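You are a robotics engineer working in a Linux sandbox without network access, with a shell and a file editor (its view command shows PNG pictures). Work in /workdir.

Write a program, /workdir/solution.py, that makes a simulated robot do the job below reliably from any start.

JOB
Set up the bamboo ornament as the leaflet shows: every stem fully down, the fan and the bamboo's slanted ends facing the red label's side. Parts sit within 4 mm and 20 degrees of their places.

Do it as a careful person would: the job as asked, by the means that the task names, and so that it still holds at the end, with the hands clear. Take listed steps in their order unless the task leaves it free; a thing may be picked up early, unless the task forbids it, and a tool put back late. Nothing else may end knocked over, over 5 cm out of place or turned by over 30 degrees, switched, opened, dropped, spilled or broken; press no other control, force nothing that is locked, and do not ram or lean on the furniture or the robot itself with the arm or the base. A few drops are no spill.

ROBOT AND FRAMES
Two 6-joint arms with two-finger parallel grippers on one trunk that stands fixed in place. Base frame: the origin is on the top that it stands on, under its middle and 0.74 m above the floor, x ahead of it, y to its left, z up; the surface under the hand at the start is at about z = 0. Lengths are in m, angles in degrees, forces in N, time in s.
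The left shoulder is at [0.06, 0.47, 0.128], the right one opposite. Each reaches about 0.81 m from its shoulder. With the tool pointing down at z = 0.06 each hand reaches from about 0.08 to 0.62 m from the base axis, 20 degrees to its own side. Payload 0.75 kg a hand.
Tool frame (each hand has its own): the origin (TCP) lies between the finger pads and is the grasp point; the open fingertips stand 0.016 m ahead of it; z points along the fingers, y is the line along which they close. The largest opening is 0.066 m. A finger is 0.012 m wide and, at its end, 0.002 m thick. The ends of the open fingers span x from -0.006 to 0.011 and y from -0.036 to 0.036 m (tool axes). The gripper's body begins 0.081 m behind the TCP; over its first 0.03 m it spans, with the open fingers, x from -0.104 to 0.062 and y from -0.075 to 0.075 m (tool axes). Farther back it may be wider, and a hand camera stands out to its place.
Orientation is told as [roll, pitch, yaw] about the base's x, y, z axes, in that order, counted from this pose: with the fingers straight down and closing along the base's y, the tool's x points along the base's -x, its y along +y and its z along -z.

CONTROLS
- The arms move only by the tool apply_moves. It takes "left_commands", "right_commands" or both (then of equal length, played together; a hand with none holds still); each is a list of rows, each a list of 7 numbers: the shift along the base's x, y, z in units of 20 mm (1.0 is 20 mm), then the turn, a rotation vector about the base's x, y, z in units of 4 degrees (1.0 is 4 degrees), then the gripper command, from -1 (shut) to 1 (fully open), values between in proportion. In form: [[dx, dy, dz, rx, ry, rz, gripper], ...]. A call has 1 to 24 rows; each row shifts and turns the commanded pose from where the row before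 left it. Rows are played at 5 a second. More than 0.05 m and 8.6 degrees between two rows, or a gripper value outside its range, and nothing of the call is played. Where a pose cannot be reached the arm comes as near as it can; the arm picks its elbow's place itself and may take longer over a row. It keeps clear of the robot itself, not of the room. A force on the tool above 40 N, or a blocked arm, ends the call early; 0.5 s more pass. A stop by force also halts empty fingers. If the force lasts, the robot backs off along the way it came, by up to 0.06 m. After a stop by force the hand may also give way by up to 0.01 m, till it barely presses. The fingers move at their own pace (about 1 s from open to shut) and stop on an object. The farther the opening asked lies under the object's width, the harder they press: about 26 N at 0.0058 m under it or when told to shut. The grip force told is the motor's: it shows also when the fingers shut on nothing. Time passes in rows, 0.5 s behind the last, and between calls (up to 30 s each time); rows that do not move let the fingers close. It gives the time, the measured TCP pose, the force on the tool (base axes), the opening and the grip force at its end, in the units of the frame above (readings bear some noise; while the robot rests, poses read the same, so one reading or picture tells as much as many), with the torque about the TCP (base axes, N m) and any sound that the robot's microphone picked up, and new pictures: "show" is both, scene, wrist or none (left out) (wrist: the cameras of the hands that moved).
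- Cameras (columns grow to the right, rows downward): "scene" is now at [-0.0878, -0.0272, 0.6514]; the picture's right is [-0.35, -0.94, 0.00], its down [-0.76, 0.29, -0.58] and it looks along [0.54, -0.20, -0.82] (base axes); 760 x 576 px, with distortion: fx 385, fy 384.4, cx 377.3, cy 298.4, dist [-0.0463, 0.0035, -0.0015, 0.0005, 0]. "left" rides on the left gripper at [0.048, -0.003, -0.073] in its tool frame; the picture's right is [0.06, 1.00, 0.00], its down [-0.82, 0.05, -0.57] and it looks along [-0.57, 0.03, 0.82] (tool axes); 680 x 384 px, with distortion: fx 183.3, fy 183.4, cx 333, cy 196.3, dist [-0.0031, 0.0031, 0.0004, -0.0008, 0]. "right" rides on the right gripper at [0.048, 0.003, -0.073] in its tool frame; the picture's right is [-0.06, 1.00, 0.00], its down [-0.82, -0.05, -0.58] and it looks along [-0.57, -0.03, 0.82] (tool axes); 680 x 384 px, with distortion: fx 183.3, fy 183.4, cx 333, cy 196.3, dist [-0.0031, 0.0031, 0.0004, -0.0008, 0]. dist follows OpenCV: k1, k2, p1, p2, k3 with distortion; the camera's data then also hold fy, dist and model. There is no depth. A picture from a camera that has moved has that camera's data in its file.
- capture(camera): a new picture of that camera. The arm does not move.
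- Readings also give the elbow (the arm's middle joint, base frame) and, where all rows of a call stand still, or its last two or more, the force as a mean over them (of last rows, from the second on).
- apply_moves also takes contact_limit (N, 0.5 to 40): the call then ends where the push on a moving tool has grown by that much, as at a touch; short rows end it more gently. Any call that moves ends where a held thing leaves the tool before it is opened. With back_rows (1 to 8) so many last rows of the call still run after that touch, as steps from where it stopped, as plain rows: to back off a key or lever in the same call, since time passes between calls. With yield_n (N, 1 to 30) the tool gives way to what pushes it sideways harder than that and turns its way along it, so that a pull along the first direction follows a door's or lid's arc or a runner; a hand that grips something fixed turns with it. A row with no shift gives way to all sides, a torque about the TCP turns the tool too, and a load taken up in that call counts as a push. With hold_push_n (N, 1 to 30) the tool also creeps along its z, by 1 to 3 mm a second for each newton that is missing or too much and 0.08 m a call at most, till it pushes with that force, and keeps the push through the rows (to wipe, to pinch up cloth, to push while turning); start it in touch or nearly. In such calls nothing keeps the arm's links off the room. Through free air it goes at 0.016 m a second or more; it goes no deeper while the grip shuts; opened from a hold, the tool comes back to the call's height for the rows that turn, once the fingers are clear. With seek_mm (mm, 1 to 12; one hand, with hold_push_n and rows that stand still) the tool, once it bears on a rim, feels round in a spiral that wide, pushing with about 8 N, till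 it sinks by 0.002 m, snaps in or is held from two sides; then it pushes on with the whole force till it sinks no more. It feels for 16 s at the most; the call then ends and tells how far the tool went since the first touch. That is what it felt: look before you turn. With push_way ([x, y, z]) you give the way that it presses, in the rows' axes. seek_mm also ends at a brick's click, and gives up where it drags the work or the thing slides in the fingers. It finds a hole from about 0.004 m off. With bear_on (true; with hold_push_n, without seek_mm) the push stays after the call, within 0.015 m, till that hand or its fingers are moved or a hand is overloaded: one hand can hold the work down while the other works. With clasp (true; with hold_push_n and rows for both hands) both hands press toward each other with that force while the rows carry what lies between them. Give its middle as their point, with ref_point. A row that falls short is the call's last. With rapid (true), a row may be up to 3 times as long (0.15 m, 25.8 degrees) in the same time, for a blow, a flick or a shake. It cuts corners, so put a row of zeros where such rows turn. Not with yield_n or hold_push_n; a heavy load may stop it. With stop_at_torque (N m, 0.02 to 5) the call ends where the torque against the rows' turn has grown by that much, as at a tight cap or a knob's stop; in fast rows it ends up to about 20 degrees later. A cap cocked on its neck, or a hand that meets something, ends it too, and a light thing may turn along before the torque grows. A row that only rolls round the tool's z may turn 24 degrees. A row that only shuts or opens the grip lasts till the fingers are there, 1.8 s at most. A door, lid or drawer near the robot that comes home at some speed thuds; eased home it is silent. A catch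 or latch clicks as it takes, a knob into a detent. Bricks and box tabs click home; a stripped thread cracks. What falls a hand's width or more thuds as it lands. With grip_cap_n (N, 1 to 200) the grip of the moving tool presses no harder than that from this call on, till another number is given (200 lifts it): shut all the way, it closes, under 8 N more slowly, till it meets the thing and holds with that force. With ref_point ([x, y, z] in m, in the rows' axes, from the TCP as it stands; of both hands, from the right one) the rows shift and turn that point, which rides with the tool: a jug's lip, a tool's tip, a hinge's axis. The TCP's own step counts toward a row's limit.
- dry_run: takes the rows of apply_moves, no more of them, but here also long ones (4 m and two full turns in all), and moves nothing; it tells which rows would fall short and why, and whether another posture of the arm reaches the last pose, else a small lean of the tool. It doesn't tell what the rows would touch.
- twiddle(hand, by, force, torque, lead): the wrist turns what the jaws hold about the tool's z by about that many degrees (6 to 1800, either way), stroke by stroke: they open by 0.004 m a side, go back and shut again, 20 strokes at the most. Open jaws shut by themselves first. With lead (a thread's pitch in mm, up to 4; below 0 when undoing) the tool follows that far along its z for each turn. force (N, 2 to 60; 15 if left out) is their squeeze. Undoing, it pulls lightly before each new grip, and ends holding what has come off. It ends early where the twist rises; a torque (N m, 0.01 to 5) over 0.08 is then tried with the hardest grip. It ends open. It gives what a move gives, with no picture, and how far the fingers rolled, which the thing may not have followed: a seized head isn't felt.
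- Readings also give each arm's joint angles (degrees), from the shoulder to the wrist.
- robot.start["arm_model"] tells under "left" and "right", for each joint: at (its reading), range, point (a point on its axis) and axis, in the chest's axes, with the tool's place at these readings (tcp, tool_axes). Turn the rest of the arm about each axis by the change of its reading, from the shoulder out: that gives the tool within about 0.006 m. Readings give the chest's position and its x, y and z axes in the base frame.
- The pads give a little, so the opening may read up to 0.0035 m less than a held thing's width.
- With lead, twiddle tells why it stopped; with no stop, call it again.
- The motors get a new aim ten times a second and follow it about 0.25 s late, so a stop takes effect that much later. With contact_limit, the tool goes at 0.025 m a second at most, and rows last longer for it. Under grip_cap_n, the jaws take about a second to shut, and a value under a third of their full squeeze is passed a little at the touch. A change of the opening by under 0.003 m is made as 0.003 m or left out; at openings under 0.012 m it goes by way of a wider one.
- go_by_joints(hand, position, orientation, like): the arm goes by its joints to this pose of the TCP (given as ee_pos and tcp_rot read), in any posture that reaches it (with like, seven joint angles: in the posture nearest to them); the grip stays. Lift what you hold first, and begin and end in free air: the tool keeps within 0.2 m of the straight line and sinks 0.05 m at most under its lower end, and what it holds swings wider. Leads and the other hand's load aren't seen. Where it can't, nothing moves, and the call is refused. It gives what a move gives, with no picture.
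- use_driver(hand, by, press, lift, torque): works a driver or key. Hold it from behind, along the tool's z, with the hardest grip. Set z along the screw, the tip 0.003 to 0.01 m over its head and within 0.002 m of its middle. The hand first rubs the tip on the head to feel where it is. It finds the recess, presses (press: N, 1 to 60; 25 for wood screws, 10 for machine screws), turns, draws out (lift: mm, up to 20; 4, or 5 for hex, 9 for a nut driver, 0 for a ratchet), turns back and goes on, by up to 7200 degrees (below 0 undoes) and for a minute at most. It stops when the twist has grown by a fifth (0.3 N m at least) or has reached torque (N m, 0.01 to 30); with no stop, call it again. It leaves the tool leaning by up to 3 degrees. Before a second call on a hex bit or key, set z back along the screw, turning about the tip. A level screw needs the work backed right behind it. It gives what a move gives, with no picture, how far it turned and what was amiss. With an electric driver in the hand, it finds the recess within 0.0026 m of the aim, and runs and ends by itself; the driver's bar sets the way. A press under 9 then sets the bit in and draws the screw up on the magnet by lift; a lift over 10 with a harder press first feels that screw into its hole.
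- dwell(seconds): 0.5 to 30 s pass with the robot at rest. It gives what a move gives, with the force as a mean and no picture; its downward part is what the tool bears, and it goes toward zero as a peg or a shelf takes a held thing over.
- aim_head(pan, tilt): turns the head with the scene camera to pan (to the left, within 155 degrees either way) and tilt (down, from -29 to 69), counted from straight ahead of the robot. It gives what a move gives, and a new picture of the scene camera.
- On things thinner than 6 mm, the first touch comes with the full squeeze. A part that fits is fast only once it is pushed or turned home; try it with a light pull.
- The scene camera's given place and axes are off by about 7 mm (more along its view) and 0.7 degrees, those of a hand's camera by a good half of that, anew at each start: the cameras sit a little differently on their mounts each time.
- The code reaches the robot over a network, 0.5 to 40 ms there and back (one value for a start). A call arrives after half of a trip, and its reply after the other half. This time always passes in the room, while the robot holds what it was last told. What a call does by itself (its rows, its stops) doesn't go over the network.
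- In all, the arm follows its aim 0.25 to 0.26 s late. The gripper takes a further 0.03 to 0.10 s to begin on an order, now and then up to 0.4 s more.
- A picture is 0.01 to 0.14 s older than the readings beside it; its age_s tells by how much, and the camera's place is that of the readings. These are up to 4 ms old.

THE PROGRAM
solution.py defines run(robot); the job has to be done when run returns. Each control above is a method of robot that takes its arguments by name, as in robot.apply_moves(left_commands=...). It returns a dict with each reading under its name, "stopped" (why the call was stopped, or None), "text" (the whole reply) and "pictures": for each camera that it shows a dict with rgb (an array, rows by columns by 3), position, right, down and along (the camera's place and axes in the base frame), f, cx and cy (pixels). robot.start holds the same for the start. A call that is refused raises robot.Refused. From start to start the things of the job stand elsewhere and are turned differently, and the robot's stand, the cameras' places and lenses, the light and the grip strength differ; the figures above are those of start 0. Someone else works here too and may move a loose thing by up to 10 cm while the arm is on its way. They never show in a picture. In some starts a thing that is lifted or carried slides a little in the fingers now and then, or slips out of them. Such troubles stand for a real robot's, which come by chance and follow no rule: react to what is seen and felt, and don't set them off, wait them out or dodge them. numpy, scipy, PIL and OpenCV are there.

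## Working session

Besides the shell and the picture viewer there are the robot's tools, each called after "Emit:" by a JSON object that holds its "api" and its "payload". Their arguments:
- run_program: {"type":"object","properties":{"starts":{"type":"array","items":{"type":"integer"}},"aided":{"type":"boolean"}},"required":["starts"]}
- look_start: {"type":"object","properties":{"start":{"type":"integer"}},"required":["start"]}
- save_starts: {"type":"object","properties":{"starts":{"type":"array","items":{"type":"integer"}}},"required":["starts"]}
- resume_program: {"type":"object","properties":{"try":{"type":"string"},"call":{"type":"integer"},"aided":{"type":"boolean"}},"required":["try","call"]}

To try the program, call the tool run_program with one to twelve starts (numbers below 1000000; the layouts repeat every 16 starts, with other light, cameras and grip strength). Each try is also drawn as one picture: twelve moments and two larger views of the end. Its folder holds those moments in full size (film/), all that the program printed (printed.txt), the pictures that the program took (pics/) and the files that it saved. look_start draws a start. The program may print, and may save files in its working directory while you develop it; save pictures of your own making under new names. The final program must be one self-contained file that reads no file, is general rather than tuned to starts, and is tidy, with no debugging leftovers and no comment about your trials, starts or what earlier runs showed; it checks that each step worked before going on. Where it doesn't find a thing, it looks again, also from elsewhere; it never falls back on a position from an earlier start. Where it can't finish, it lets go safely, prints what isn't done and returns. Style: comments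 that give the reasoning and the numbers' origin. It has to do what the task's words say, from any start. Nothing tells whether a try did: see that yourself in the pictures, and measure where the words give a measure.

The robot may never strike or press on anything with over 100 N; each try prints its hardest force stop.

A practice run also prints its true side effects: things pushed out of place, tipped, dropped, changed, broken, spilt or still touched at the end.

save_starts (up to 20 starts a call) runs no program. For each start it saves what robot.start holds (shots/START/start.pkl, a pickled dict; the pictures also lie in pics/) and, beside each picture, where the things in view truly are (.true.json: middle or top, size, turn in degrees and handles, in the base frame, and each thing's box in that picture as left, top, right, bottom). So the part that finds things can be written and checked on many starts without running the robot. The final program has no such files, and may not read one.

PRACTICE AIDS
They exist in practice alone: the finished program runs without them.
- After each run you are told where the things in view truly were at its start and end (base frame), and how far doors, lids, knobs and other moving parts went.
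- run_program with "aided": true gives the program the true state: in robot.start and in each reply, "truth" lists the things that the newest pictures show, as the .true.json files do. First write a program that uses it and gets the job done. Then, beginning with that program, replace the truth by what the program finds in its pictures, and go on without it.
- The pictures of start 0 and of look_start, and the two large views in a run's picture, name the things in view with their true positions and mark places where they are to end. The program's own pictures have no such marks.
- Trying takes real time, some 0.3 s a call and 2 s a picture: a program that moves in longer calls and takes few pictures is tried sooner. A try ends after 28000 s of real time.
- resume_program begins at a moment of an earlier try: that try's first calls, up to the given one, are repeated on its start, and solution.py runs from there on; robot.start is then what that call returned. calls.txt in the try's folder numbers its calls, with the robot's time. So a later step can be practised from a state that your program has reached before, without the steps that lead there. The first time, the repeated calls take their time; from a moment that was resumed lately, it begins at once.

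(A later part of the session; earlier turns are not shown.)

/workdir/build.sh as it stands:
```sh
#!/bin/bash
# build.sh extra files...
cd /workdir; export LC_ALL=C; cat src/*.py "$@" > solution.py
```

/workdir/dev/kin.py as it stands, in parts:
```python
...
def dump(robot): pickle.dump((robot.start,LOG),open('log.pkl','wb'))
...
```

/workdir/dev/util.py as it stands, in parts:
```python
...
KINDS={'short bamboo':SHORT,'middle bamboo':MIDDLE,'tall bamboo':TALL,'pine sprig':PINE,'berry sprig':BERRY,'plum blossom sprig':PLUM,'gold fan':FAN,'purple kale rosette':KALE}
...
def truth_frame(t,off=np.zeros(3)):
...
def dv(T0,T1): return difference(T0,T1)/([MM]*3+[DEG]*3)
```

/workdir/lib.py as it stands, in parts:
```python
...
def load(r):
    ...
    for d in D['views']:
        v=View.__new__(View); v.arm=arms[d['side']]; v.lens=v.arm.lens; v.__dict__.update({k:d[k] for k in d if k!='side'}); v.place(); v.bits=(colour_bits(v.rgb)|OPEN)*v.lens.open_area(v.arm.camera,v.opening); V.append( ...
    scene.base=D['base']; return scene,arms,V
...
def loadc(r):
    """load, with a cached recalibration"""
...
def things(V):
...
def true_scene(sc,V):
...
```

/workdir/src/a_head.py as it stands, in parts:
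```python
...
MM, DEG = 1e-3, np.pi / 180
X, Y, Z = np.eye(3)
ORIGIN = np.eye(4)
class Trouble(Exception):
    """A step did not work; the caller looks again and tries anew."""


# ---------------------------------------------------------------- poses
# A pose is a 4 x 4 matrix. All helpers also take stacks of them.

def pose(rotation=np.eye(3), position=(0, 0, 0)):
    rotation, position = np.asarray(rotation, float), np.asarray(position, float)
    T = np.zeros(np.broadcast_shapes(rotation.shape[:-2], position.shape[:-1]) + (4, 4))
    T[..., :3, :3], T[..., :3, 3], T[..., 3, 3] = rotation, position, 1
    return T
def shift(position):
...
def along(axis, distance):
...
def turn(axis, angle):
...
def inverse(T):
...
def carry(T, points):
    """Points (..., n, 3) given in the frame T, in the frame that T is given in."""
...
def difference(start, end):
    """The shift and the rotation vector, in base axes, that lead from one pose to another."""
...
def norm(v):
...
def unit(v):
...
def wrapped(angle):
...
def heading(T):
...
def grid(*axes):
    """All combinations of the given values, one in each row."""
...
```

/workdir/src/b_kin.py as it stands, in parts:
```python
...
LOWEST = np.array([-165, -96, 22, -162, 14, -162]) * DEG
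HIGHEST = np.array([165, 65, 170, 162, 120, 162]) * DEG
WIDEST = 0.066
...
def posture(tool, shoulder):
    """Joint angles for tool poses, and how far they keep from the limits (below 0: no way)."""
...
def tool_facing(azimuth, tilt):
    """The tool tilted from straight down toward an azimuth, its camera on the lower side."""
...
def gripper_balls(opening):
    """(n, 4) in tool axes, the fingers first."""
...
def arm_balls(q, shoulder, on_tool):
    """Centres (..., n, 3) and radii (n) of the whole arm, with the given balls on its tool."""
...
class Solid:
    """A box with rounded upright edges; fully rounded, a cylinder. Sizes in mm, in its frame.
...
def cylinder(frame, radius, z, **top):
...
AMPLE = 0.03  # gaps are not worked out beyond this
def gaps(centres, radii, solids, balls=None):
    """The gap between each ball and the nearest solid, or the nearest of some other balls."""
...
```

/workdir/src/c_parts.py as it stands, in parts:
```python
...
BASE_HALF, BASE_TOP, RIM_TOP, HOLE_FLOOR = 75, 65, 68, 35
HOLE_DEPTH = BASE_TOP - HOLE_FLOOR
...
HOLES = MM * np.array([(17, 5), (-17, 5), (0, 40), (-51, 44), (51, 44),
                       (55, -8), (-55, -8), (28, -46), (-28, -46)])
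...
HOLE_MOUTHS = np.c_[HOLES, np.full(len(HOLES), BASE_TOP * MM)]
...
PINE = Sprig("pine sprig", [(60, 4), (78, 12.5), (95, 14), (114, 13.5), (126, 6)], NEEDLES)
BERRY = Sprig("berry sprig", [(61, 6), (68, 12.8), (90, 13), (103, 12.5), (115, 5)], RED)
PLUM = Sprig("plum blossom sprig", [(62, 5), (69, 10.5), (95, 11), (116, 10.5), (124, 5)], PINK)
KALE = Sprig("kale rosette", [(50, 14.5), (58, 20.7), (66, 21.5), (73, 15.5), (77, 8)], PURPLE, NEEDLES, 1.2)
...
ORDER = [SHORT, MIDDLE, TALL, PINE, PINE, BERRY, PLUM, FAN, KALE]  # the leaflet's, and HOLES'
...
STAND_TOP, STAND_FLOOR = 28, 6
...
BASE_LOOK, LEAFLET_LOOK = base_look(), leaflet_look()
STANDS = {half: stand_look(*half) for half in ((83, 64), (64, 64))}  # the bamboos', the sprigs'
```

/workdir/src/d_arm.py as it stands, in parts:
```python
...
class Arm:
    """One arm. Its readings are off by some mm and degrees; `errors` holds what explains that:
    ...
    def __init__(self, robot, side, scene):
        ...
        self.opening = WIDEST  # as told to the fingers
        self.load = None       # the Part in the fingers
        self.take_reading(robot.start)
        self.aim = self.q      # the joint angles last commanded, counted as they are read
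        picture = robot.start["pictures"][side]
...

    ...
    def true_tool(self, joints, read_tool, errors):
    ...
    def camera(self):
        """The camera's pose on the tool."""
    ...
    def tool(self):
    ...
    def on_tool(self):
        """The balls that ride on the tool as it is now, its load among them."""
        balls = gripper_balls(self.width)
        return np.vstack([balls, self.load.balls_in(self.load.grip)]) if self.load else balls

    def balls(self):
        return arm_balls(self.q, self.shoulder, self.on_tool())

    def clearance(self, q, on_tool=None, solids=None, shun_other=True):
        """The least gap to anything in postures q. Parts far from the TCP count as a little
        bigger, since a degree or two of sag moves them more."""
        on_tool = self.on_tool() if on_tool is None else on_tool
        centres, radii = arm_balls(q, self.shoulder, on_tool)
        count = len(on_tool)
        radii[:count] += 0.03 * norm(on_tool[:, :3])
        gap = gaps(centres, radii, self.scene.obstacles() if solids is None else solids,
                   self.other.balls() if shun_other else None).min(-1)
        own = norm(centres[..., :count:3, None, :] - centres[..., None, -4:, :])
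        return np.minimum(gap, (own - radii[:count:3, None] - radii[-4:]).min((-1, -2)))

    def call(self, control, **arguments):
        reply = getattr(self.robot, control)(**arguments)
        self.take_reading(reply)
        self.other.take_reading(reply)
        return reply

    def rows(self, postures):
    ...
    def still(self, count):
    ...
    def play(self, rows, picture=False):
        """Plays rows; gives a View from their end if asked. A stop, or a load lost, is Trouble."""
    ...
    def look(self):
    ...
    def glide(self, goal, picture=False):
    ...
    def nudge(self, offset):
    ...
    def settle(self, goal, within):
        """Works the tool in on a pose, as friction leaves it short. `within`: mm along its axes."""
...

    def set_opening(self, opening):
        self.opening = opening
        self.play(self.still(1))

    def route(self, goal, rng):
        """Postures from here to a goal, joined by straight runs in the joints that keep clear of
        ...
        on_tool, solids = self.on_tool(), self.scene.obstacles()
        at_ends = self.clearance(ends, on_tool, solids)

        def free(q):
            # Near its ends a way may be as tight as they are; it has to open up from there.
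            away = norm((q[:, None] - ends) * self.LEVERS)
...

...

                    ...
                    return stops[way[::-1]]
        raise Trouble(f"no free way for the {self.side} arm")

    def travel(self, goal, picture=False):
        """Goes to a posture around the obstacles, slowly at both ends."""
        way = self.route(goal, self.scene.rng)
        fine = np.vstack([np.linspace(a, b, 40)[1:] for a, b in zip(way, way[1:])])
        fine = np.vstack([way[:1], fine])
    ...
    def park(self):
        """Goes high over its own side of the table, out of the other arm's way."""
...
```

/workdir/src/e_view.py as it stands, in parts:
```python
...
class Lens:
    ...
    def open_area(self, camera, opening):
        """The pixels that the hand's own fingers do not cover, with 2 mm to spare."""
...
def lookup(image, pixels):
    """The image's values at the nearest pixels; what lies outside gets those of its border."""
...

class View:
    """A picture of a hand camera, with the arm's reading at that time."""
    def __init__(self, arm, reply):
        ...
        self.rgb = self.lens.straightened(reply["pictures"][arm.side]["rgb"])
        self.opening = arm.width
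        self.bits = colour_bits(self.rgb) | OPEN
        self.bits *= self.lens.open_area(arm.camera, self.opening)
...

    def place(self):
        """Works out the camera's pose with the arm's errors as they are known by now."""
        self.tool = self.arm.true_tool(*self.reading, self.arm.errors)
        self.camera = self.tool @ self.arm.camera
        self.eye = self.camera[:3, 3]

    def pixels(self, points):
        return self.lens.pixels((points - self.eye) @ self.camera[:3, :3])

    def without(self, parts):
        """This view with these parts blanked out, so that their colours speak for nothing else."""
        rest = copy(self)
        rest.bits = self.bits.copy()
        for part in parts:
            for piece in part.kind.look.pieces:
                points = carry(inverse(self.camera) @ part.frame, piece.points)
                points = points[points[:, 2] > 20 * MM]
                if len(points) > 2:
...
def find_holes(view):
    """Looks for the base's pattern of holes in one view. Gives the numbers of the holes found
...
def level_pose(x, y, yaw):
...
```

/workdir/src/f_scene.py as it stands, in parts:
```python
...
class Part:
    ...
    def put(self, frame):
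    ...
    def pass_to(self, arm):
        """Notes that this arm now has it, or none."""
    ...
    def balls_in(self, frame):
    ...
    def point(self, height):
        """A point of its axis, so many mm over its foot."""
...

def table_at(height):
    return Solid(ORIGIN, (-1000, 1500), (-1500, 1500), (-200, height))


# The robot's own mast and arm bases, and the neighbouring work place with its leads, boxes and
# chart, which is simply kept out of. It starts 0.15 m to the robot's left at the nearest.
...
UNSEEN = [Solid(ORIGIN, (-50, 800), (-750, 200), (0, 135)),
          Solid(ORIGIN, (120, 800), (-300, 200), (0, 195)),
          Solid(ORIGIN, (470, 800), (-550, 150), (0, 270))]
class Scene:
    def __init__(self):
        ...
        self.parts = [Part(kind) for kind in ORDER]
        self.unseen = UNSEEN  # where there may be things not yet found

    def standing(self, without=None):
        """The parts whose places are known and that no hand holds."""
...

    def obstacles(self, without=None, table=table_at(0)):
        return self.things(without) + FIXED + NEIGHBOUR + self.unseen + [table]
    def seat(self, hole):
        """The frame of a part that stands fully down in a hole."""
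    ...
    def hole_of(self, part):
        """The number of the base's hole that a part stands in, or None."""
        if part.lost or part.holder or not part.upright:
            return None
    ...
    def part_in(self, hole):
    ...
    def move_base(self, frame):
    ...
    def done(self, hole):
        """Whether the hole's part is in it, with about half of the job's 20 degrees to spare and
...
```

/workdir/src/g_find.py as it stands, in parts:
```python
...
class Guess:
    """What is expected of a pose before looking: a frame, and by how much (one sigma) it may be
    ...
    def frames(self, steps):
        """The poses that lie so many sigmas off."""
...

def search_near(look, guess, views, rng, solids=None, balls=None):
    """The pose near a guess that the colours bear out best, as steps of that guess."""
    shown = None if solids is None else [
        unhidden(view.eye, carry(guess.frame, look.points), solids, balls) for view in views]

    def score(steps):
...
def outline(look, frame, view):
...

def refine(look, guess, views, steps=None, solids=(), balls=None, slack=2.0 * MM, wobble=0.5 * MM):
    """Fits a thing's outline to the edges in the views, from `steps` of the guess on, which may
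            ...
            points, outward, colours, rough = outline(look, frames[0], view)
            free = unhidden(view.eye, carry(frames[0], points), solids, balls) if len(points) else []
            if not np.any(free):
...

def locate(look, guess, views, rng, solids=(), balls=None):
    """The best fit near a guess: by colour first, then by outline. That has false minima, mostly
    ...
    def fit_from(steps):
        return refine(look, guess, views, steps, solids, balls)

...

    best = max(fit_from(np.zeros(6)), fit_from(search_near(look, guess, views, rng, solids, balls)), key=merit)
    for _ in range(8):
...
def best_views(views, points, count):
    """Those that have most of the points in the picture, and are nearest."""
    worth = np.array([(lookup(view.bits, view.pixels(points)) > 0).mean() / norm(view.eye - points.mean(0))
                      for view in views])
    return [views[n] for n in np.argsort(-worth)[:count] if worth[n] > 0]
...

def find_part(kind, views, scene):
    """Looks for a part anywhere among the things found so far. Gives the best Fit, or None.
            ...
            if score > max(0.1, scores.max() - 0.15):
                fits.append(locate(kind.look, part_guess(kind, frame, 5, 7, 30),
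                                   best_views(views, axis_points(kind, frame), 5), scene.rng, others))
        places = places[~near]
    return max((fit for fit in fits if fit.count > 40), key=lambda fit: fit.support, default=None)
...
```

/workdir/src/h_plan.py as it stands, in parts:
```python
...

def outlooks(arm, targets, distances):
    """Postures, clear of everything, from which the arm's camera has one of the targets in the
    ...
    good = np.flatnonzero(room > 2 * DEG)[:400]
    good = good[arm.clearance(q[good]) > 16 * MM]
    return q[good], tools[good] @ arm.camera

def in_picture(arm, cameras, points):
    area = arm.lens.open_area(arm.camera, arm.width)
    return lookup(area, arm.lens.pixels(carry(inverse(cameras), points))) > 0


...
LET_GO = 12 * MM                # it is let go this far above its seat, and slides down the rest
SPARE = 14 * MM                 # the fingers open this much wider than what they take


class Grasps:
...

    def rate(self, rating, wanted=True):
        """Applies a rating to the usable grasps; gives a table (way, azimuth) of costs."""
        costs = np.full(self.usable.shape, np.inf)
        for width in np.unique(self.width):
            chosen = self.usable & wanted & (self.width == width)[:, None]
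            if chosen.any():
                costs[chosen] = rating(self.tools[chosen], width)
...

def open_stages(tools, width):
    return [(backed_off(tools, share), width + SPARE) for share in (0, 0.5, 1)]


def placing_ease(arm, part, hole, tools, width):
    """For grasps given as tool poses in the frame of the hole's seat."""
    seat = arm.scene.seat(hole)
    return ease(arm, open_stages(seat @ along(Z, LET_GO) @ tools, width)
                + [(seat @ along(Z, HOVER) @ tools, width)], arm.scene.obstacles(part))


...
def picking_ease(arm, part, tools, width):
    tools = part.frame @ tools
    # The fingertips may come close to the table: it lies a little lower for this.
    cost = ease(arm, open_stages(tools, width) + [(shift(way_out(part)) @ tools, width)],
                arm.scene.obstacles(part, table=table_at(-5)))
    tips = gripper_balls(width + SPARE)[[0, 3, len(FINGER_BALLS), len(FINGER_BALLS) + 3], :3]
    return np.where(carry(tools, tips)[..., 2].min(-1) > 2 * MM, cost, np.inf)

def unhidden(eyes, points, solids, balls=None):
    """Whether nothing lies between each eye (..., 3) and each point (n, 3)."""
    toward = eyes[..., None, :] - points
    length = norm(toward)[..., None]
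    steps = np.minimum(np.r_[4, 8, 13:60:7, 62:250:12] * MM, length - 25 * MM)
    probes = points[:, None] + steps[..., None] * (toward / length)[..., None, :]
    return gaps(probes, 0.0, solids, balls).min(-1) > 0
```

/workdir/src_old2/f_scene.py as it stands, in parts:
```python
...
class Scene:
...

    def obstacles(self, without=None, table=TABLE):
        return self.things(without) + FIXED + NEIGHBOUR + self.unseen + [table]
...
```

```bash
cd /workdir && python - <<'EOF'
def sub(p,*pairs):
    s=open(p).read()
    for a,b in pairs:
        assert s.count(a)==1,(p,a,s.count(a))
        s=s.replace(a,b)
    open(p,'w').write(s)
sub('src/d_arm.py',
('''        self.load = None       # the Part in the fingers
''','''        self.load = None       # the Part in the fingers
        self.ahead = []        # tool poses that it is about to take; the other arm keeps off them
'''),
('''        balls = gripper_balls(self.width)
        return np.vstack([balls, self.load.balls_in(self.load.grip)]) if self.load else balls

    def balls(self):
        return arm_balls(self.q, self.shoulder, self.on_tool())
''','''        balls = gripper_balls(self.width)
        return np.vstack([balls, self.load.balls_in(self.load.grip)]) if self.load else balls

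    def balls(self, tools, on_tool):
        """Centres and radii of the arm in all of these poses together."""
        centres, radii = arm_balls(posture(np.array(tools), self.shoulder)[0], self.shoulder, on_tool)
        return centres.reshape(-1, 3), np.tile(radii, len(tools))

    def claim(self):
        """The room that the other arm has to leave to this one."""
        return self.balls([self.tool] + self.ahead, self.on_tool())

    def screen(self):
        """What of it may hide something from the other arm's camera."""
        return self.balls([self.tool], gripper_balls(self.width))
'''),
('self.other.balls() if shun_other','self.other.claim() if shun_other'),
('''        at_ends = self.clearance(ends, on_tool, solids)
''','''        at_ends = self.clearance(ends, on_tool, solids)
        if at_ends[1] < 0 or (goal < LOWEST - 3 * DEG).any() or (goal > HIGHEST + 3 * DEG).any():
            raise Trouble(f"the {self.side} arm cannot be where it should go")
'''),
('''    def route(self, goal, rng):''','''    def clear_of(self, tool, least=0.0):
        """The pose nearest to the given one, and at least so much higher, that has 15 mm of room
        all round and a straight way to it that is nowhere tighter than there."""
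        offsets = np.vstack([grid([-1, 0, 1], [-1, 0, 1], [0]) * side + height * Z for side in (10 * MM, 22 * MM)
                             for height in np.r_[0, 6, 12:140:16] * MM + least]
                            + [np.outer(np.r_[15:100:15] * -MM, tool[:3, 2]) + least * Z])
        q, room = posture(along(offsets, np.linspace(0, 1, 7)) @ tool, self.shoulder)
        gap = self.clearance(q)
        lack = (np.maximum(15 * MM - gap[-1], 0) + 3 * np.maximum(gap[0] - gap.min(0), 0)
                + np.maximum(np.minimum(room[0], 0) - room.min(0), 0))
        return shift(offsets[(norm(offsets) + 15 * lack).argmin()]) @ tool

    def route(self, goal, rng):'''),
('''        way = self.route(goal, self.scene.rng)
''','''        if self.clearance(self.q) < 10 * MM:
            self.glide(self.clear_of(self.tool))
        way = self.route(goal, self.scene.rng)
'''))
sub('src/e_view.py',
('''        self.opening = arm.width
''','''        self.opening, self.screen = arm.width, arm.other.screen()
'''),
('''    def place(self):
        """Works out the camera's pose with the arm's errors as they are known by now."""
        self.tool = self.arm.true_tool(*self.reading, self.arm.errors)
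        self.camera = self.tool @ self.arm.camera
        self.eye = self.camera[:3, 3]

    def pixels(self, points):
        return self.lens.pixels((points - self.eye) @ self.camera[:3, :3])
''','''    def place(self):
        """Works out the camera's pose with the arm's errors as they are known by now."""
        self.camera = self.arm.true_tool(*self.reading, self.arm.errors) @ self.arm.camera

    @property
    def eye(self):
        return self.camera[:3, 3]

    def pixels(self, points):
        return self.lens.pixels((points - self.eye) @ self.camera[:3, :3])

    def covers(self, points):
        return lookup(self.bits, self.pixels(points)) > 0

    def sees(self, points, solids):
        return unhidden(self.eye, points, solids, self.screen)
'''),
('''class View:''','''def unhidden(eyes, points, solids, balls=None):
    """Whether nothing lies between each eye (..., 3) and each point (n, 3)."""
    toward = eyes[..., None, :] - points
    length = norm(toward)[..., None]
    steps = np.minimum(np.r_[4, 8, 13:60:7, 62:250:12] * MM, length - 25 * MM)
    probes = points[:, None] + steps[..., None] * (toward / length)[..., None, :]
    return gaps(probes, 0.0, solids, balls).min(-1) > 0


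class View:'''))
sub('src/g_find.py',
('def search_near(look, guess, views, rng, solids=None, balls=None):','def search_near(look, guess, views, rng, solids):'),
('''    shown = None if solids is None else [
        unhidden(view.eye, carry(guess.frame, look.points), solids, balls) for view in views]
''','''    shown = [view.sees(carry(guess.frame, look.points), solids) for view in views]
'''),
('def refine(look, guess, views, steps=None, solids=(), balls=None, slack','def refine(look, guess, views, solids, steps=None, slack'),
('free = unhidden(view.eye, carry(frames[0], points), solids, balls) if','free = view.sees(carry(frames[0], points), solids) if'),
('def locate(look, guess, views, rng, solids=(), balls=None):','def locate(look, guess, views, rng, solids):'),
('return refine(look, guess, views, steps, solids, balls)','return refine(look, guess, views, solids, steps)'),
('search_near(look, guess, views, rng, solids, balls))','search_near(look, guess, views, rng, solids))'),
('(lookup(view.bits, view.pixels(points)) > 0).mean() / norm(view.eye - points.mean(0))\n                      for view','view.covers(points).mean() / norm(view.eye - points.mean(0)) for view'),
)
s=open('src/h_plan.py').read(); s=s[:s.index('def unhidden')]; open('src/h_plan.py','w').write(s)
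sub('lib.py',("v.place(); v.bits","v.__dict__.setdefault('screen',None); v.place(); v.bits"))
EOF
cat > t26.py <<'EOF'
from lib import *
r=sys.argv[1]; sc,arms,V=loadc(r); print([(i,v.arm.side[0],v.tag) for i,v in enumerate(V) if v.tag!='survey'])
true_scene(sc,V)
for i,v in enumerate(V):
    if v.tag.split()[0] not in('hover','watch','over','after'): continue
    sc.parts=[]
    for t in v.truth:
        if t['name'] in KINDS: sc.parts.append(Part(KINDS[t['name']],sc.T@truth_frame(t)))
    t0=time.time(); f=refine(BASE_LOOK,level_guess(sc.base,3,2),[v],sc.things(base=False),slack=4*MM)
    B=f.frame; g=refine(BASE_LOOK,Guess(B,v.camera,1.5,.5),[v],sc.things(base=False),wobble=0.1*MM)
    m=carry(sc.base,HOLE_MOUTHS).mean(0)
    print(i,v.tag,'%.2f %d'%(f.support,f.count),dv(sc.base,B)[[0,1,5]],'| %.2f %d'%(g.support,g.count),g.steps,(carry(g.frame,HOLE_MOUTHS)-carry(B,HOLE_MOUTHS)).mean(0)/MM,'%.2fs'%(time.time()-t0))
EOF
python t26.py 007_start15
```

```text
[(17, 'l', 'pre short bamboo'), (18, 'l', 'grip short bamboo'), (19, 'l', 'lift short bamboo'), (20, 'l', 'hover short bamboo'), (21, 'r', 'watch short bamboo'), (22, 'l', 'over short bamboo'), (23, 'l', 'seek short bamboo'), (24, 'l', 'after short bamboo'), (25, 'r', 'pre middle bamboo'), (26, 'r', 'grip middle bamboo'), (27, 'r', 'lift middle bamboo'), (28, 'r', 'hover middle bamboo'), (29, 'l', 'watch middle bamboo'), (30, 'r', 'over middle bamboo'), (31, 'r', 'seek middle bamboo'), (32, 'r', 'after middle bamboo'), (33, 'r', 'pre tall bamboo'), (34, 'r', 'grip tall bamboo'), (35, 'r', 'lift tall bamboo'), (36, 'r', 'hover tall bamboo'), (37, 'l', 'watch tall bamboo'), (38, 'r', 'over tall bamboo'), (39, 'r', 'seek tall bamboo'), (40, 'r', 'after tall bamboo'), (41, 'r', 'pre pine sprig'), (42, 'r', 'grip pine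 sprig'), (43, 'r', 'lift pine sprig'), (44, 'r', 'hover pine sprig'), (45, 'l', 'watch pine sprig'), (46, 'r', 'over pine sprig'), (47, 'r', 'seek pine sprig'), (48, 'r', 'after pine sprig'), (49, 'r', 'pre pine sprig'), (50, 'r', 'grip pine sprig'), (51, 'r', 'lift pine sprig'), (52, 'r', 'hover pine sprig'), (53, 'l', 'watch pine sprig'), (54, 'r', 'over pine sprig'), (55, 'r', 'seek pine sprig'), (56, 'r', 'after pine sprig'), (57, 'r', 'pre berry sprig'), (58, 'r', 'grip berry sprig'), (59, 'r', 'lift berry sprig'), (60, 'r', 'hover berry sprig'), (61, 'l', 'watch berry sprig'), (62, 'r', 'over berry sprig'), (63, 'r', 'seek berry sprig'), (64, 'r', 'after berry sprig'), (65, 'r', 'pre plum blossom sprig'), (66, 'r', 'grip plum blossom sprig'), (67, 'r', 'lift plum blossom sprig'), (68, 'r', 'hover plum blossom sprig'), (69, 'l', 'watch plum blossom sprig'), (70, 'r', 'over plum blossom sprig'), (71, 'r', 'seek plum blossom sprig'), (72, 'r', 'after plum blossom sprig'), (73, 'r', 'pre kale rosette'), (74, 'r', 'grip kale rosette'), (75, 'r', 'lift kale rosette'), (76, 'r', 'hover kale rosette'), (77, 'l', 'watch kale rosette'), (78, 'r', 'over kale rosette'), (79, 'r', 'seek kale rosette'), (80, 'r', 'after kale rosette')]
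20 hover short bamboo 0.83 119 [ 0.7  0.2 -0.2] | 0.84 120 [-0.   0.4  0.1  0.3  0.1  0. ] [-0.   0.1  0.3] 0.07s
21 watch short bamboo 0.96 53 [-0.3  0.1 -0.2] | 0.83 53 [-0.1 -0.2 -0.  -0.5 -0.1  0.3] [0.  0.2 0.8] 0.03s
22 over short bamboo 0.66 158 [ 0.4  0.3 -0.1] | 0.67 158 [-0.1  0.5  0.2  0.4  0.1  0.1] [0.  0.1 0.5] 0.07s
24 after short bamboo 0.79 199 [ 0.1  0.6 -0. ] | 0.80 199 [-0.2  0.2  0.1  0.2  0.2  0.1] [-0.   0.   0.1] 0.08s
28 hover middle bamboo 0.99 183 [-0.1 -0.1 -0.1] | 0.99 183 [ 0.2 -0.1  0.2  0.2 -0.1 -0.1] [-0.  -0.3 -0.3] 0.08s
29 watch middle bamboo 0.87 45 [-0.1  0.8 -0.1] | 0.93 44 [-0.   0.   0.1  0.4  0.1 -0.1] [-0.1 -0.  -0.5] 0.04s
30 over middle bamboo 0.98 175 [-0.  -0.4 -0.1] | 0.97 177 [ 0.4 -0.1 -0.   0.  -0.2 -0.2] [-0.1 -0.1 -0. ] 0.07s
32 after middle bamboo 0.96 246 [ 0.3  0.1 -0.1] | 0.95 244 [ 0.2 -0.1  0.1  0.  -0.1 -0. ] [-0.1 -0.1 -0.2] 0.08s
36 hover tall bamboo 0.99 76 [ 0.1  0.2 -0. ] | 0.99 76 [-0.2  0.   0.2  0.2  0.   0.1] [-0.1 -0.  -0.1] 0.06s
37 watch tall bamboo 0.83 141 [-0.2  0.5 -0. ] | 0.86 141 [ 0.1  0.2 -0.   0.2 -0.1  0.1] [-0.1  0.2  0.2] 0.07s
38 over tall bamboo 1.00 86 [-0.   0.2  0.1] | 1.00 86 [-0.1 -0.   0.1  0.1  0.1  0.1] [-0.1  0.  -0.1] 0.06s
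40 after tall bamboo 1.00 141 [-0.1  0.1  0. ] | 1.00 141 [-0.1  0.2  0.1  0.1  0.   0.1] [ 0.1 -0.   0.2] 0.06s
44 hover pine sprig 0.96 56 [ 0.8 -0.8  0.1] | 0.96 56 [ 0.  -0.  -0.2 -0.2 -0.   0. ] [-0.   0.1  0.1] 0.06s
45 watch pine sprig 0.92 49 [1.  0.8 0.3] | 0.90 50 [-0.   0.1  0.1  0.7 -0.3  0.2] [-0.3  0.  -0.9] 0.03s
46 over pine sprig 0.70 69 [ 0.7 -0.4 -0.1] | 0.70 69 [-0.1 -0.3  0.1 -0.1 -0.1  0. ] [ 0.1 -0.2 -0.3] 0.06s
48 after pine sprig 0.81 166 [ 1.  -0.2 -0.3] | 0.82 167 [-0.8 -0.1 -0.3 -0.5  0.6  0.6] [ 0.  -0.3 -0. ] 0.08s
52 hover pine sprig 0.59 109 [ 0.2  0.  -0. ] | 0.59 109 [ 0.   0.2  0.   0.1 -0.   0. ] [ 0.  -0.1  0.2] 0.07s
53 watch pine sprig 0.85 174 [ 0.8  0.2 -0.1] | 0.83 175 [-0.2  0.2  0.2  0.3  0.2  0.2] [ 0.1  0.2 -0. ] 0.08s
54 over pine sprig 0.70 150 [ 0.1 -0.1 -0.1] | 0.72 151 [-0.1  0.4  0.1  0.1  0.1  0.1] [ 0.  -0.   0.6] 0.08s
56 after pine sprig 0.82 207 [-0.3 -1.4 -0.4] | 0.82 204 [ 0.   0.1  0.1 -0.3 -0.  -0.1] [0.  0.2 0.6] 0.08s
60 hover berry sprig 0.95 144 [ 0.3 -1.  -0.6] | 0.92 145 [-0.  -0.2  0.2  0.1 -0.   0. ] [-0.1 -0.1 -0.5] 0.08s
61 watch berry sprig 0.78 36 [ 0.4 -0.5 -0.6] | 0.78 36 [ 0. -0.  0. -0. -0. -0.] [-0. -0.  0.] 0.03s
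62 over berry sprig 0.92 152 [-0.1 -0.7 -0.6] | 0.88 156 [-0.1 -0.4  0.1 -0.   0.   0.1] [-0.1 -0.2 -0.5] 0.08s
64 after berry sprig 0.94 192 [ 0.4 -1.1 -0.6] | 0.94 195 [ 0.2 -0.7 -0.1 -0.4 -0.2 -0.1] [-0.1 -0.1 -0.3] 0.08s
68 hover plum blossom sprig 0.91 139 [ 0.1 -1.4 -0.5] | 0.91 139 [-0.  -0.3  0.1 -0.1  0.   0. ] [-0.   0.1 -0.4] 0.08s
69 watch plum blossom sprig 0.98 45 [ 0.7  0.2 -0.1] | 0.98 45 [ 0.1 -0.1  0.3  0.5 -0.1  0.1] [-0.  -0.3 -1.2] 0.04s
70 over plum blossom sprig 0.93 150 [-0.1 -1.6 -0.6] | 0.93 150 [-0.2 -0.5  0.1 -0.2  0.2  0.1] [-0.1  0.2 -0.6] 0.08s
72 after plum blossom sprig 0.93 193 [ 0.  -1.3 -0.6] | 0.94 195 [-0.1 -0.6  0.  -0.3  0.1  0. ] [-0.1  0.1 -0.4] 0.09s
76 hover kale rosette 0.86 170 [ 0.2 -1.4 -0.7] | 0.87 172 [-0.1 -0.7  0.  -0.2  0.  -0.1] [-0.3 -0.1 -0.7] 0.09s
77 watch kale rosette 0.91 53 [-0.6 -1.4 -0.5] | 0.91 53 [ 0.1 -0.  -0.  -0.1 -0.  -0. ] [-0.  -0.1  0.1] 0.05s
78 over kale rosette 0.84 158 [ 0.2 -1.2 -0.6] | 0.83 160 [-0.1 -0.7 -0.  -0.4  0.  -0. ] [-0.2 -0.2 -0.4] 0.08s
80 after kale rosette 0.64 208 [ 0.2 -1.2 -0.6] | 0.66 210 [-0.1 -0.8 -0.1 -0.6  0.1 -0.2] [-0.1 -0.1 -0.3] 0.10s
```

```bash
cd /workdir && python - <<'EOF'
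def sub(p,*pairs):
    s=open(p).read()
    for a,b in pairs:
        assert s.count(a)==1,(p,a,s.count(a))
        s=s.replace(a,b)
    open(p,'w').write(s)
sub('src/h_plan.py',
('def outlooks(arm, targets, distances):','def outlooks(arm, targets, distances, shun_other):'),
('arm.clearance(q[good]) > 16 * MM','arm.clearance(q[good], shun_other=shun_other) > 16 * MM'),
('''def in_picture(arm, cameras, points):
    area = arm.lens.open_area(arm.camera, arm.width)
    return lookup(area, arm.lens.pixels(carry(inverse(cameras), points))) > 0
''','''def showing(lens, area, cameras, points, near):
    """How well each camera shows each point, from 0 to 1, and from which direction. Beyond `near`
    things get small; flat views come out dark, and steep ones hide a part's stem under its head."""
    toward = cameras[..., None, :3, 3] - points
    inside = lookup(area, lens.pixels(carry(inverse(cameras), points))) > 0
    slope = np.interp(unit(toward)[..., 2], [0.25, 0.5, 0.87, 1], [0.02, 1, 1, 0.35])
    return inside * slope * np.minimum(1, near / norm(toward)) ** 2, unit(toward)


def offers(arm, points, weights, distances, earlier, solids, shun_other=False):
    """Outlooks on some points: postures, camera poses, and how much each adds to earlier views.
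    A point that has been seen is worth less, and hardly anything from the same direction."""
    targets = points[arm.scene.rng.choice(len(points), 4000, p=weights / weights.sum())]
    q, cameras = outlooks(arm, targets, distances, shun_other)
    near = np.mean(distances)
    gain, directions = showing(arm.lens, arm.lens.open_area(arm.camera, arm.width), cameras, points, near)
    for view in earlier:
        seen, direction = showing(view.lens, view.bits, view.camera, points, near)
        alike = np.exp(-norm(directions - direction) ** 2 / 0.6)
        gain *= 1 - seen * view.sees(points, solids) * (0.3 + 0.65 * alike)
    best = np.argsort(-gain @ weights)[:max(60, 4000 // len(points))]
    free = unhidden(cameras[best, :3, 3], points, solids, arm.other.screen() if shun_other else None)
    return q[best], cameras[best], (gain[best] * free) @ weights
'''),
('''SPARE = 14 * MM                 # the fingers open this much wider than what they take
''','''SPARE = 10 * MM                 # the fingers open at least this much wider than what they take
REPICK, HANDOVER = 6, 12        # what these detours cost, on the scale of ease()
'''),
('''    def rate(self, rating, wanted=True):
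        """Applies a rating to the usable grasps; gives a table (way, azimuth) of costs."""
        costs = np.full(self.usable.shape, np.inf)
        for width in np.unique(self.width):
            chosen = self.usable & wanted & (self.width == width)[:, None]
''','''    def rate(self, rating, wanted):
        """Applies a rating to the wanted grasps; gives a table (way, azimuth) of costs."""
        costs = np.full(self.usable.shape, np.inf)
        for width in np.unique(self.width):
            chosen = np.broadcast_to(wanted, costs.shape) & (self.width == width)[:, None]
'''),
('''def open_stages(tools, width):
    return [(backed_off(tools, share), width + SPARE) for share in (0, 0.5, 1)]
''','''def open_stages(tools, width):
    return [(backed_off(tools, share), width + SPARE) for share in (0, 0.5, 1)]


def best_opening(arm, tool, width, solids):
    """The opening that leaves as much room inside the fingers as outside, up to 14 mm a side."""
    q = posture(backed_off(tool, np.linspace(0, 1, 4)), arm.shoulder)[0]
    return max(np.minimum(width + np.r_[8:29:4] * MM, WIDEST), key=lambda opening: min(
        (opening - width) / 2, arm.clearance(q, gripper_balls(opening), solids).min()))
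'''),
('''    # The fingertips may come close to the table: it lies a little lower for this.
    cost = ease(arm, open_stages(tools, width) + [(shift(way_out(part)) @ tools, width)],
                arm.scene.obstacles(part, table=table_at(-5)))
''','''    cost = ease(arm, open_stages(tools, width) + [(shift(way_out(part)) @ tools, width)],
                arm.scene.obstacles(part, LOW_TABLE))
'''))
open('src/h_plan.py','a').write('''def best_of(tables):
    """The cheapest entry of {arm: costs (way, azimuth)}: cost, arm, way, azimuth."""
    arm = min(tables, key=lambda arm: tables[arm].min())
    return tables[arm].min(), arm, *np.unravel_index(tables[arm].argmin(), tables[arm].shape)


class Plan:
    """The costs of bringing a part into its hole. One that no hand can put in facing the right
    way goes in turned and is picked up again. `whim` adds chance, so that a new try differs."""

    def __init__(self, arms, part, hole, whim):
        self.arms, self.part, self.hole = arms, part, hole
        self.grasps = grasps = GRASPS[part.kind]
        self.holding = np.where(grasps.usable, grasps.cost[:, None], np.inf)
        self.holding += whim * arms[0].scene.rng.random(self.holding.shape)
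        placing = {arm: grasps.rate(lambda *grasp: placing_ease(arm, part, hole, *grasp),
                                    grasps.usable.any(1, keepdims=True)) for arm in arms}
        count = len(AZIMUTHS)
        # What is left to do once it is in the hole, turned by each of the AZIMUTHS.
        self.turning = np.zeros(count)
        if part.kind.faces:
            once = REPICK + np.array([min((self.holding + costs + np.roll(costs, -n, 1)).min()
                                          for costs in placing.values()) for n in range(count)])
            once[::count // part.kind.faces] = 0
            self.turning = np.min([once[n] + np.roll(once, n) for n in range(count)], 0)
        # What is left to do once a hand has it in each grasp.
        self.home = {arm: np.min([np.roll(costs, -n, 1) + self.turning[n] for n in range(count)], 0)
                     for arm, costs in placing.items()}

    def taking_over(self, taker, tool, width):
        """The costs (way, azimuth) of taking the part out of a hand that has it at `tool`.
        If the taker cannot place it either, it hands it back in another grasp."""
        giver = np.vstack([np.c_[carry(frame, balls[:, :3]), balls[:, 3]] for frame, opening in
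                           open_stages(tool, width)[::2] for balls in [gripper_balls(opening)]])

        def rating(tools, width):
            balls = gripper_balls(width + SPARE)
            centres = carry(np.array([tools, backed_off(tools, 0.6)]), balls[:, :3])
            gap = gaps(centres, balls[:, 3], [], (giver[:, :3], giver[:, 3])).min((0, 2))
            return np.where(gap > 4 * MM, 8 * np.exp(-gap.clip(0) / (6 * MM)), np.inf)

        costs = self.holding + np.minimum(self.home[taker], 2 * HANDOVER)
        draw = costs + 5 * taker.scene.rng.random(costs.shape)
        return costs + self.grasps.rate(rating, np.isfinite(costs) & (draw <= np.sort(draw, None)[800]))

    def first_grasp(self):
        """Cost, arm, way and azimuth of the best way to pick the part up."""
        grasps = self.grasps
        picking = {arm: self.holding + grasps.rate(lambda *grasp: picking_ease(arm, self.part, *grasp),
                                                   grasps.usable) for arm in self.arms}
        totals = {arm: picking[arm] + self.home[arm] for arm in self.arms}
        if best_of(totals)[0] > HANDOVER + 6:
            for arm, costs in picking.items():
                for way in np.argsort(costs.min(1))[:14]:
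                    grasp = way, costs[way].argmin()
                    if np.isfinite(costs[grasp]):
                        rest = self.taking_over(arm.other, grasps.tools[grasp], grasps.width[way]).min()
                        totals[arm][grasp] = min(totals[arm][grasp], costs[grasp] + HANDOVER + rest)
        return best_of(totals)

    def seating(self):
        """Cost and turn of the best way to put the part in as it is held."""
        arm = self.part.holder
        costs = self.turning + placing_ease(arm, self.part, self.hole,
                                            turn(Z, AZIMUTHS) @ inverse(self.part.grip), arm.width)
        return costs.min(), AZIMUTHS[costs.argmin()]

    def meeting(self):
        """Where both hands can have the held part: its frame, and the taker's way and azimuth."""
        giver, taker, grasps = self.part.holder, self.part.holder.other, self.grasps
        rng, solids, held = giver.scene.rng, giver.scene.obstacles(), inverse(self.part.grip)
        costs, found = self.taking_over(taker, held, giver.width), []
        for grasp in zip(*np.unravel_index(np.argsort(costs, None)[:30], costs.shape)):
            # Between the arms and low, so that it would not fall far.
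            frames = (pose(Rotation.random(3000, rng).as_matrix(),
                           rng.uniform([0.15, -0.2, 0.1], [0.42, 0.2, 0.3], (3000, 3)))
                      @ along(Z, -self.part.kind.heart * MM))
            hands = (giver, held, giver.width), (taker, grasps.tools[grasp], grasps.width[grasp[0]])
            for arm, tool, _ in hands:
                frames = frames[posture(frames @ tool, arm.shoulder)[1] > 5 * DEG]
            frames = frames[giver.clearance(posture(frames @ held, giver.shoulder)[0], shun_other=False) > 20 * MM]
            if len(frames):
                total = (costs[grasp] + 4 * frames[:, 2, 3]
                         + sum(ease(arm, open_stages(frames @ tool, width), solids) for arm, tool, width in hands))
                found.append((total.min(), frames[total.argmin()], *grasp))
        cost, *best = min(found, key=lambda entry: entry[0], default=[np.inf])
        if not np.isfinite(cost):
            raise Trouble(f"the {self.part.kind.name} cannot be handed over as it is held")
        return best


def resting_place(part):
    """The tool pose that lays a held part as low as it can on a free piece of the table."""
    arm, count = part.holder, 6000
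    rng, solids = arm.scene.rng, arm.scene.obstacles(table=LOW_TABLE)
    tools = (tool_facing(rng.uniform(-np.pi, np.pi, count), rng.uniform(0, 80 * DEG, count))
             @ turn(Z, rng.uniform(-np.pi, np.pi, count)))
    balls = arm.on_tool()
    lowest = (carry(tools, balls[:, :3])[..., 2] - balls[:, 3]).min(1)
    tools[:, :3, 3] = np.c_[rng.uniform([0.1, -0.35], [0.45, 0.12], (count, 2)), 3 * MM - lowest]
    tools = tools[posture(tools, arm.shoulder)[1] > 0]
    own = part.balls_in(part.grip)
    centres = carry(tools, own[:, :3])
    cost = (ease(arm, open_stages(tools, arm.width) + [(shift(HOVER * Z) @ tools, arm.width)], solids)
            + centres[..., 2].mean(1) / (5 * MM)
            + (AMPLE - gaps(centres, own[:, 3], solids[:-1]).min(1)) / (2 * MM))
    if not np.isfinite(cost).any():
        raise Trouble(f"there is no room to put the {part.kind.name} down")
    return tools[cost.argmin()]


''')
sub('src/f_scene.py',
('''def table_at(height):
    return Solid(ORIGIN, (-1000, 1500), (-1500, 1500), (-200, height))


''','''# The fingertips may come close to the table for a thing that lies there: it counts as lower then.
TABLE, LOW_TABLE = (Solid(ORIGIN, (-1000, 1500), (-1500, 1500), (-200, top)) for top in (0, -5))
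'''),("table=table_at(0)","table=TABLE"))
sub('src/g_find.py',
('''def find_part(kind, views, scene):''','''def fit_standing(kind, frame, views, scene, others):
    """Fits a part near a frame. Few views leave its lean unsure, so standing plumb on the table
    or in a hole is tried as well, and taken unless it fits clearly worse."""
    views = best_views(views, axis_points(kind, frame), 5)
    fit = locate(kind.look, part_guess(kind, frame, 5, 7, 30), views, scene.rng, others)
    if fit.frame[2, 2] > 0.9:
        heart = carry(fit.frame, kind.heart * MM * Z[None])[0]
        floor = min((0, STAND_FLOOR, HOLE_FLOOR), key=lambda z: abs(z - fit.frame[2, 3] / MM))
        plumb = level_pose(*heart[:2], heading(fit.frame)) @ along(Z, floor * MM)
        other = locate(kind.look, part_guess(kind, plumb, (3, 3, 2), 1, 15), views, scene.rng, others)
        if other.support > fit.support - 0.04:
            return other
    return fit


def find_part(kind, views, scene):'''),
('''                fits.append(locate(kind.look, part_guess(kind, frame, 5, 7, 30),
                                   best_views(views, axis_points(kind, frame), 5), scene.rng, others))
''','''                fits.append(fit_standing(kind, frame, views, scene, others))
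'''))
open('src/g_find.py','a').write('''def find_leaflet(views, scene):
    """It leans at the table's far side and faces the robot."""
    rng = scene.rng
    frame, score = search_level(LEAFLET_LOOK, views, rng.uniform([0.3, -0.5], [0.65, 0.2], (3000, 2)),
                                rng.uniform(-130, -50, 3000) * DEG, rng)
    return frame if score > 0.3 else None


def borne_out(fit):
    return fit.support > FOUND and fit.count > 30


def belied(fit):
    return fit.support < 0.38 and fit.count > 50


def track_base(views, scene):
    """Follows the base if it has been nudged or moved, and then corrects each view's camera by
    it, so that what is measured in them is true to the base's holes."""
    hiding = scene.things(base=False) + [solid for part in scene.parts if part.holder
                                         for solid in part.kind.solids(part.frame)]
    fit = refine(BASE_LOOK, level_guess(scene.base, 2, 1), views, hiding, slack=4 * MM)
    if fit.count > 60 and fit.support < FOUND:
        other = find_block(BASE_LOOK, views, scene.base[:3, 3], 0.13, scene, hiding)
        if borne_out(other) and other.support > fit.support + 0.15:
            fit = other
    if borne_out(fit):
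        scene.move_base(fit.frame)
    for view in views:
        seen = refine(BASE_LOOK, Guess(scene.base, view.camera, 0.8, 0.25), [view], hiding, wobble=0)
        if borne_out(seen):
            view.camera = scene.base @ inverse(seen.frame) @ view.camera
    return borne_out(fit)


def grip_guess(part, scale):
    """A held part may have slid along the pads, and swung about the line between them."""
    tool, axis = part.holder.tool, part.frame[:3, 2]
    across = unit(np.cross(tool[:3, 1], axis))
    pivot = pose(np.c_[across, np.cross(axis, across), axis],
                 part.point((tool[:3, 3] - part.point(0)) @ axis / MM))
    return Guess(part.frame, pivot, scale * np.array([2.5, 1.5, 3]),
                 scale * np.array([2, 4, 6 if part.kind.faces else 0]))


''')
EOF
cat > src/i_job.py <<'EOF'
# ---------------------------------------------------------------- the job

CELLS = grid(np.arange(0.05, 0.62, 0.04), np.arange(-0.6, 0.2, 0.04), [0.03])  # the table, in spots
CLOSE, FAR = (0.11, 0.22), (0.2, 0.42)  # distances to look from


class Job:
    def __init__(self, robot):
        self.scene = Scene()
        self.arms = [Arm(robot, side, self.scene) for side in ("right", "left")]
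        self.arms[0].other, self.arms[1].other = self.arms[::-1]

    @property
    def held(self):
        return self.arms[0].load or self.arms[1].load

    # ------------------------------------------------------------ looking

    def look_at(self, points, distances, earlier=(), weights=None, without=None, arms=None, merit=None):
        """Takes the view of some points that adds most to earlier ones. Gives None if there is
        none. An arm that holds a part stays where it is; an idle one gets out of the way."""
        weights = np.ones(len(points)) if weights is None else weights
        choices = []
        for arm in arms or [arm for arm in self.arms if not arm.load]:
            q, cameras, gain = offers(arm, points, weights, distances, earlier,
                                      self.scene.things(without), bool(arm.other.load))
            gain *= (merit(q, cameras) if merit else 1) / (1 + 0.2 * norm((q - arm.q) * arm.LEVERS))
            choices += [(gain[n], arm, q[n]) for n in np.argsort(-gain)[:4] if gain[n] > 0]
        for _, arm, q in sorted(choices, key=lambda choice: -choice[0]):
            if not arm.other.load:
                arm.other.park()
            try:
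                return arm.travel(q, picture=True)
            except NoWay:
                continue
        return None

    def survey(self):
        """Looks the table over with both hand cameras. Most views also show the base's holes,
        from postures as different as can be, and so tell how each arm's readings are off."""
        scene, views, sightings = self.scene, [], []
        for arm, wanted in zip(self.arms, (9, 6)):
            def merit(q, cameras):
                been = [view.reading[0] for view in views if view.arm is arm]
                novelty = np.minimum(cdist(q, been).min(1), 1.6) if been else 1
                if scene.base is None:
                    return novelty
                mouths = carry(scene.base, HOLE_MOUTHS)
                seen, directions = showing(arm.lens, arm.lens.open_area(arm.camera, arm.width),
                                           cameras, mouths, 0.27)
                return novelty * (0.1 + seen.min(1) * (directions[:, 0, 2] > 0.6))

            for _ in range(2 * wanted + 4):
                if sum(sighting[0].arm is arm for sighting in sightings) >= wanted:
                    break
                points, weights = CELLS, np.ones(len(CELLS))
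                if scene.base is not None:
                    points = np.vstack([CELLS, carry(scene.base, HOLE_MOUTHS)])
                    weights = np.r_[weights, [len(CELLS) / len(HOLES) / 2] * len(HOLES)]
                view = self.look_at(points, FAR, views, weights, arms=[arm], merit=merit)
                if view:
                    views.append(view)
                    holes = find_holes(view)
                    if holes:
                        sightings.append((view, *holes))
                        scene.base, _ = calibrate(self.arms, sightings)
        for view in views:
            view.place()
        sightings = [(view, *holes) for view in views if (holes := find_holes(view))]
        if any(sum(sighting[0].arm is arm for sighting in sightings) < 3 for arm in self.arms):
            raise Trouble("the base was not found")
        _, misfits = calibrate(self.arms, sightings)
        limit = max(1.1, np.median(misfits))
        scene.base, _ = calibrate(self.arms, [s for s, misfit in zip(sightings, misfits) if misfit <= limit])
        for view in views:
            view.place()
        scene.leaflet = find_leaflet(views, scene)
        self.take_stock(views)

    def take_stock(self, views):
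        """Finds the lost parts in these views, and takes more of them till all are sure: close
        ones of what is doubtful, and others from wherever the table has been seen least."""
        scene = self.scene
        for rounds_left in range(5, -1, -1):
            doubtful = []
            for part in sorted((part for part in scene.parts if part.lost), key=lambda part: -part.kind.length):
                fit = find_part(part.kind, views, scene)
                if fit and fit.support > np.interp(rounds_left, [0, 4], [FOUND, SURE]):
                    part.put(fit.frame)
                elif fit:
                    doubtful.append(axis_points(part.kind, fit.frame))
            find_stands(views, scene)
            scene.mind_the_lost()
            if not (rounds_left and any(part.lost for part in scene.parts)):
                break
            for points, distances in [(points, CLOSE) for points in doubtful * 2] + [(CELLS, FAR)]:
                view = self.look_at(points, distances, views)
                views += [view] if view else []
        # Now that it is known what hides what, all can be measured better.
        for part in scene.standing():
            fit = fit_standing(part.kind, part.frame, views, scene, scene.things(part))
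            if borne_out(fit):
                part.put(fit.frame)

    def search(self):
        """Something is not where it was. Looks the table over anew, most of all around the last
        places of what is missing, and gives up all that the new views speak against."""
        scene, views = self.scene, []
        scene.unseen = []
        for arm in self.arms:
            arm.park()
            arm.set_opening(WIDEST)
        scene.mind_the_lost()
        weights = 0.2 + sum(np.exp(-(norm(CELLS - part.place[:3, 3]) / 0.13) ** 2)
                            for part in scene.parts if part.lost and part.place is not None)
        for _ in range(5):
            view = self.look_at(CELLS, (0.16, 0.34), views, weights * np.ones(len(CELLS)))
            views += [view] if view else []
        track_base(views, scene)
        for part in scene.standing():
            part.lost = belied(locate(part.kind.look, part_guess(part.kind, part.frame, 2, 2, 8),
                                      views, scene.rng, scene.things(part)))
        for half, stand in list(scene.stands.items()):
            del scene.stands[half]
            guess = level_guess(stand.frame @ along(Z, -STAND_TOP / 2 * MM), 2, 2)
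            if not belied(refine(STANDS[half], guess, views, scene.things())):
                scene.stands[half] = stand
        self.take_stock(views)

    def check(self, part, views):
        """Measures a part that should be in a hole, in views that track_base() has corrected."""
        scene = self.scene
        guess = Guess(part.frame, part.frame, (0.7, 0.7, 5), (2, 2, 12 if part.kind.faces else 0))
        fit = locate(part.kind.look, guess, best_views(views, axis_points(part.kind, part.frame), 4),
                     scene.rng, scene.things(part))
        if borne_out(fit):
            part.put(fit.frame)
        return borne_out(fit)

    def verify(self, parts, views):
        """Checks parts in their holes, with more views where needed. What is not seen is lost."""
        track_base(views, self.scene)
        for part in parts:
            for _ in range(2):
                if self.check(part, views):
                    break
                view = self.look_at(axis_points(part.kind, part.frame), CLOSE, views, without=part)
                if view:
                    views.append(view)
                    track_base([view], self.scene)
            else:
                part.lost = not self.check(part, views)

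    def inspect(self):
        """Goes over the whole ornament from several sides: a later part may have upset an earlier."""
        parts, views = [part for part in self.scene.parts if self.scene.hole_of(part) is not None], []
        points = np.vstack([part.point([45, part.kind.length - 15]) for part in parts])
        for _ in range(4):
            view = self.look_at(points + 25 * MM * Z, (0.15, 0.26), views)
            views += [view] if view else []
        self.verify(parts, views)

    # ------------------------------------------------------------ handling

    def pick(self, arm, part, way, azimuth):
        """Takes a part up, or out of the other hand."""
        scene, kind, giver = self.scene, part.kind, part.holder
        grasp, width = GRASPS[kind].tools[way, azimuth], GRASPS[kind].width[way]
        if not giver:
            arm.other.park()
        arm.get_clear()
        arm.set_opening(width + 2 * SPARE if giver else
                        best_opening(arm, part.frame @ grasp, width, scene.obstacles(part, LOW_TABLE)))
        views = [arm.travel(posture(backed_off(part.frame @ grasp), arm.shoulder)[0], picture=True)]
        if giver:
            self.measure(part, views + [giver.look()])
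        else:
            fit = locate(kind.look, part_guess(kind, part.frame, 2, 2, 6), views, scene.rng, scene.things(part))
            if not borne_out(fit):
                part.lost = True
                raise Trouble(f"the {kind.name} is not where it was")
            part.put(fit.frame)
        tool = part.frame @ grasp
        arm.settle(backed_off(tool), (4, 3, 12))
        arm.glide(backed_off(tool, 0.4))
        arm.glide(tool)
        arm.settle(tool, (2.5, 2, 2.5))
        opening = arm.opening
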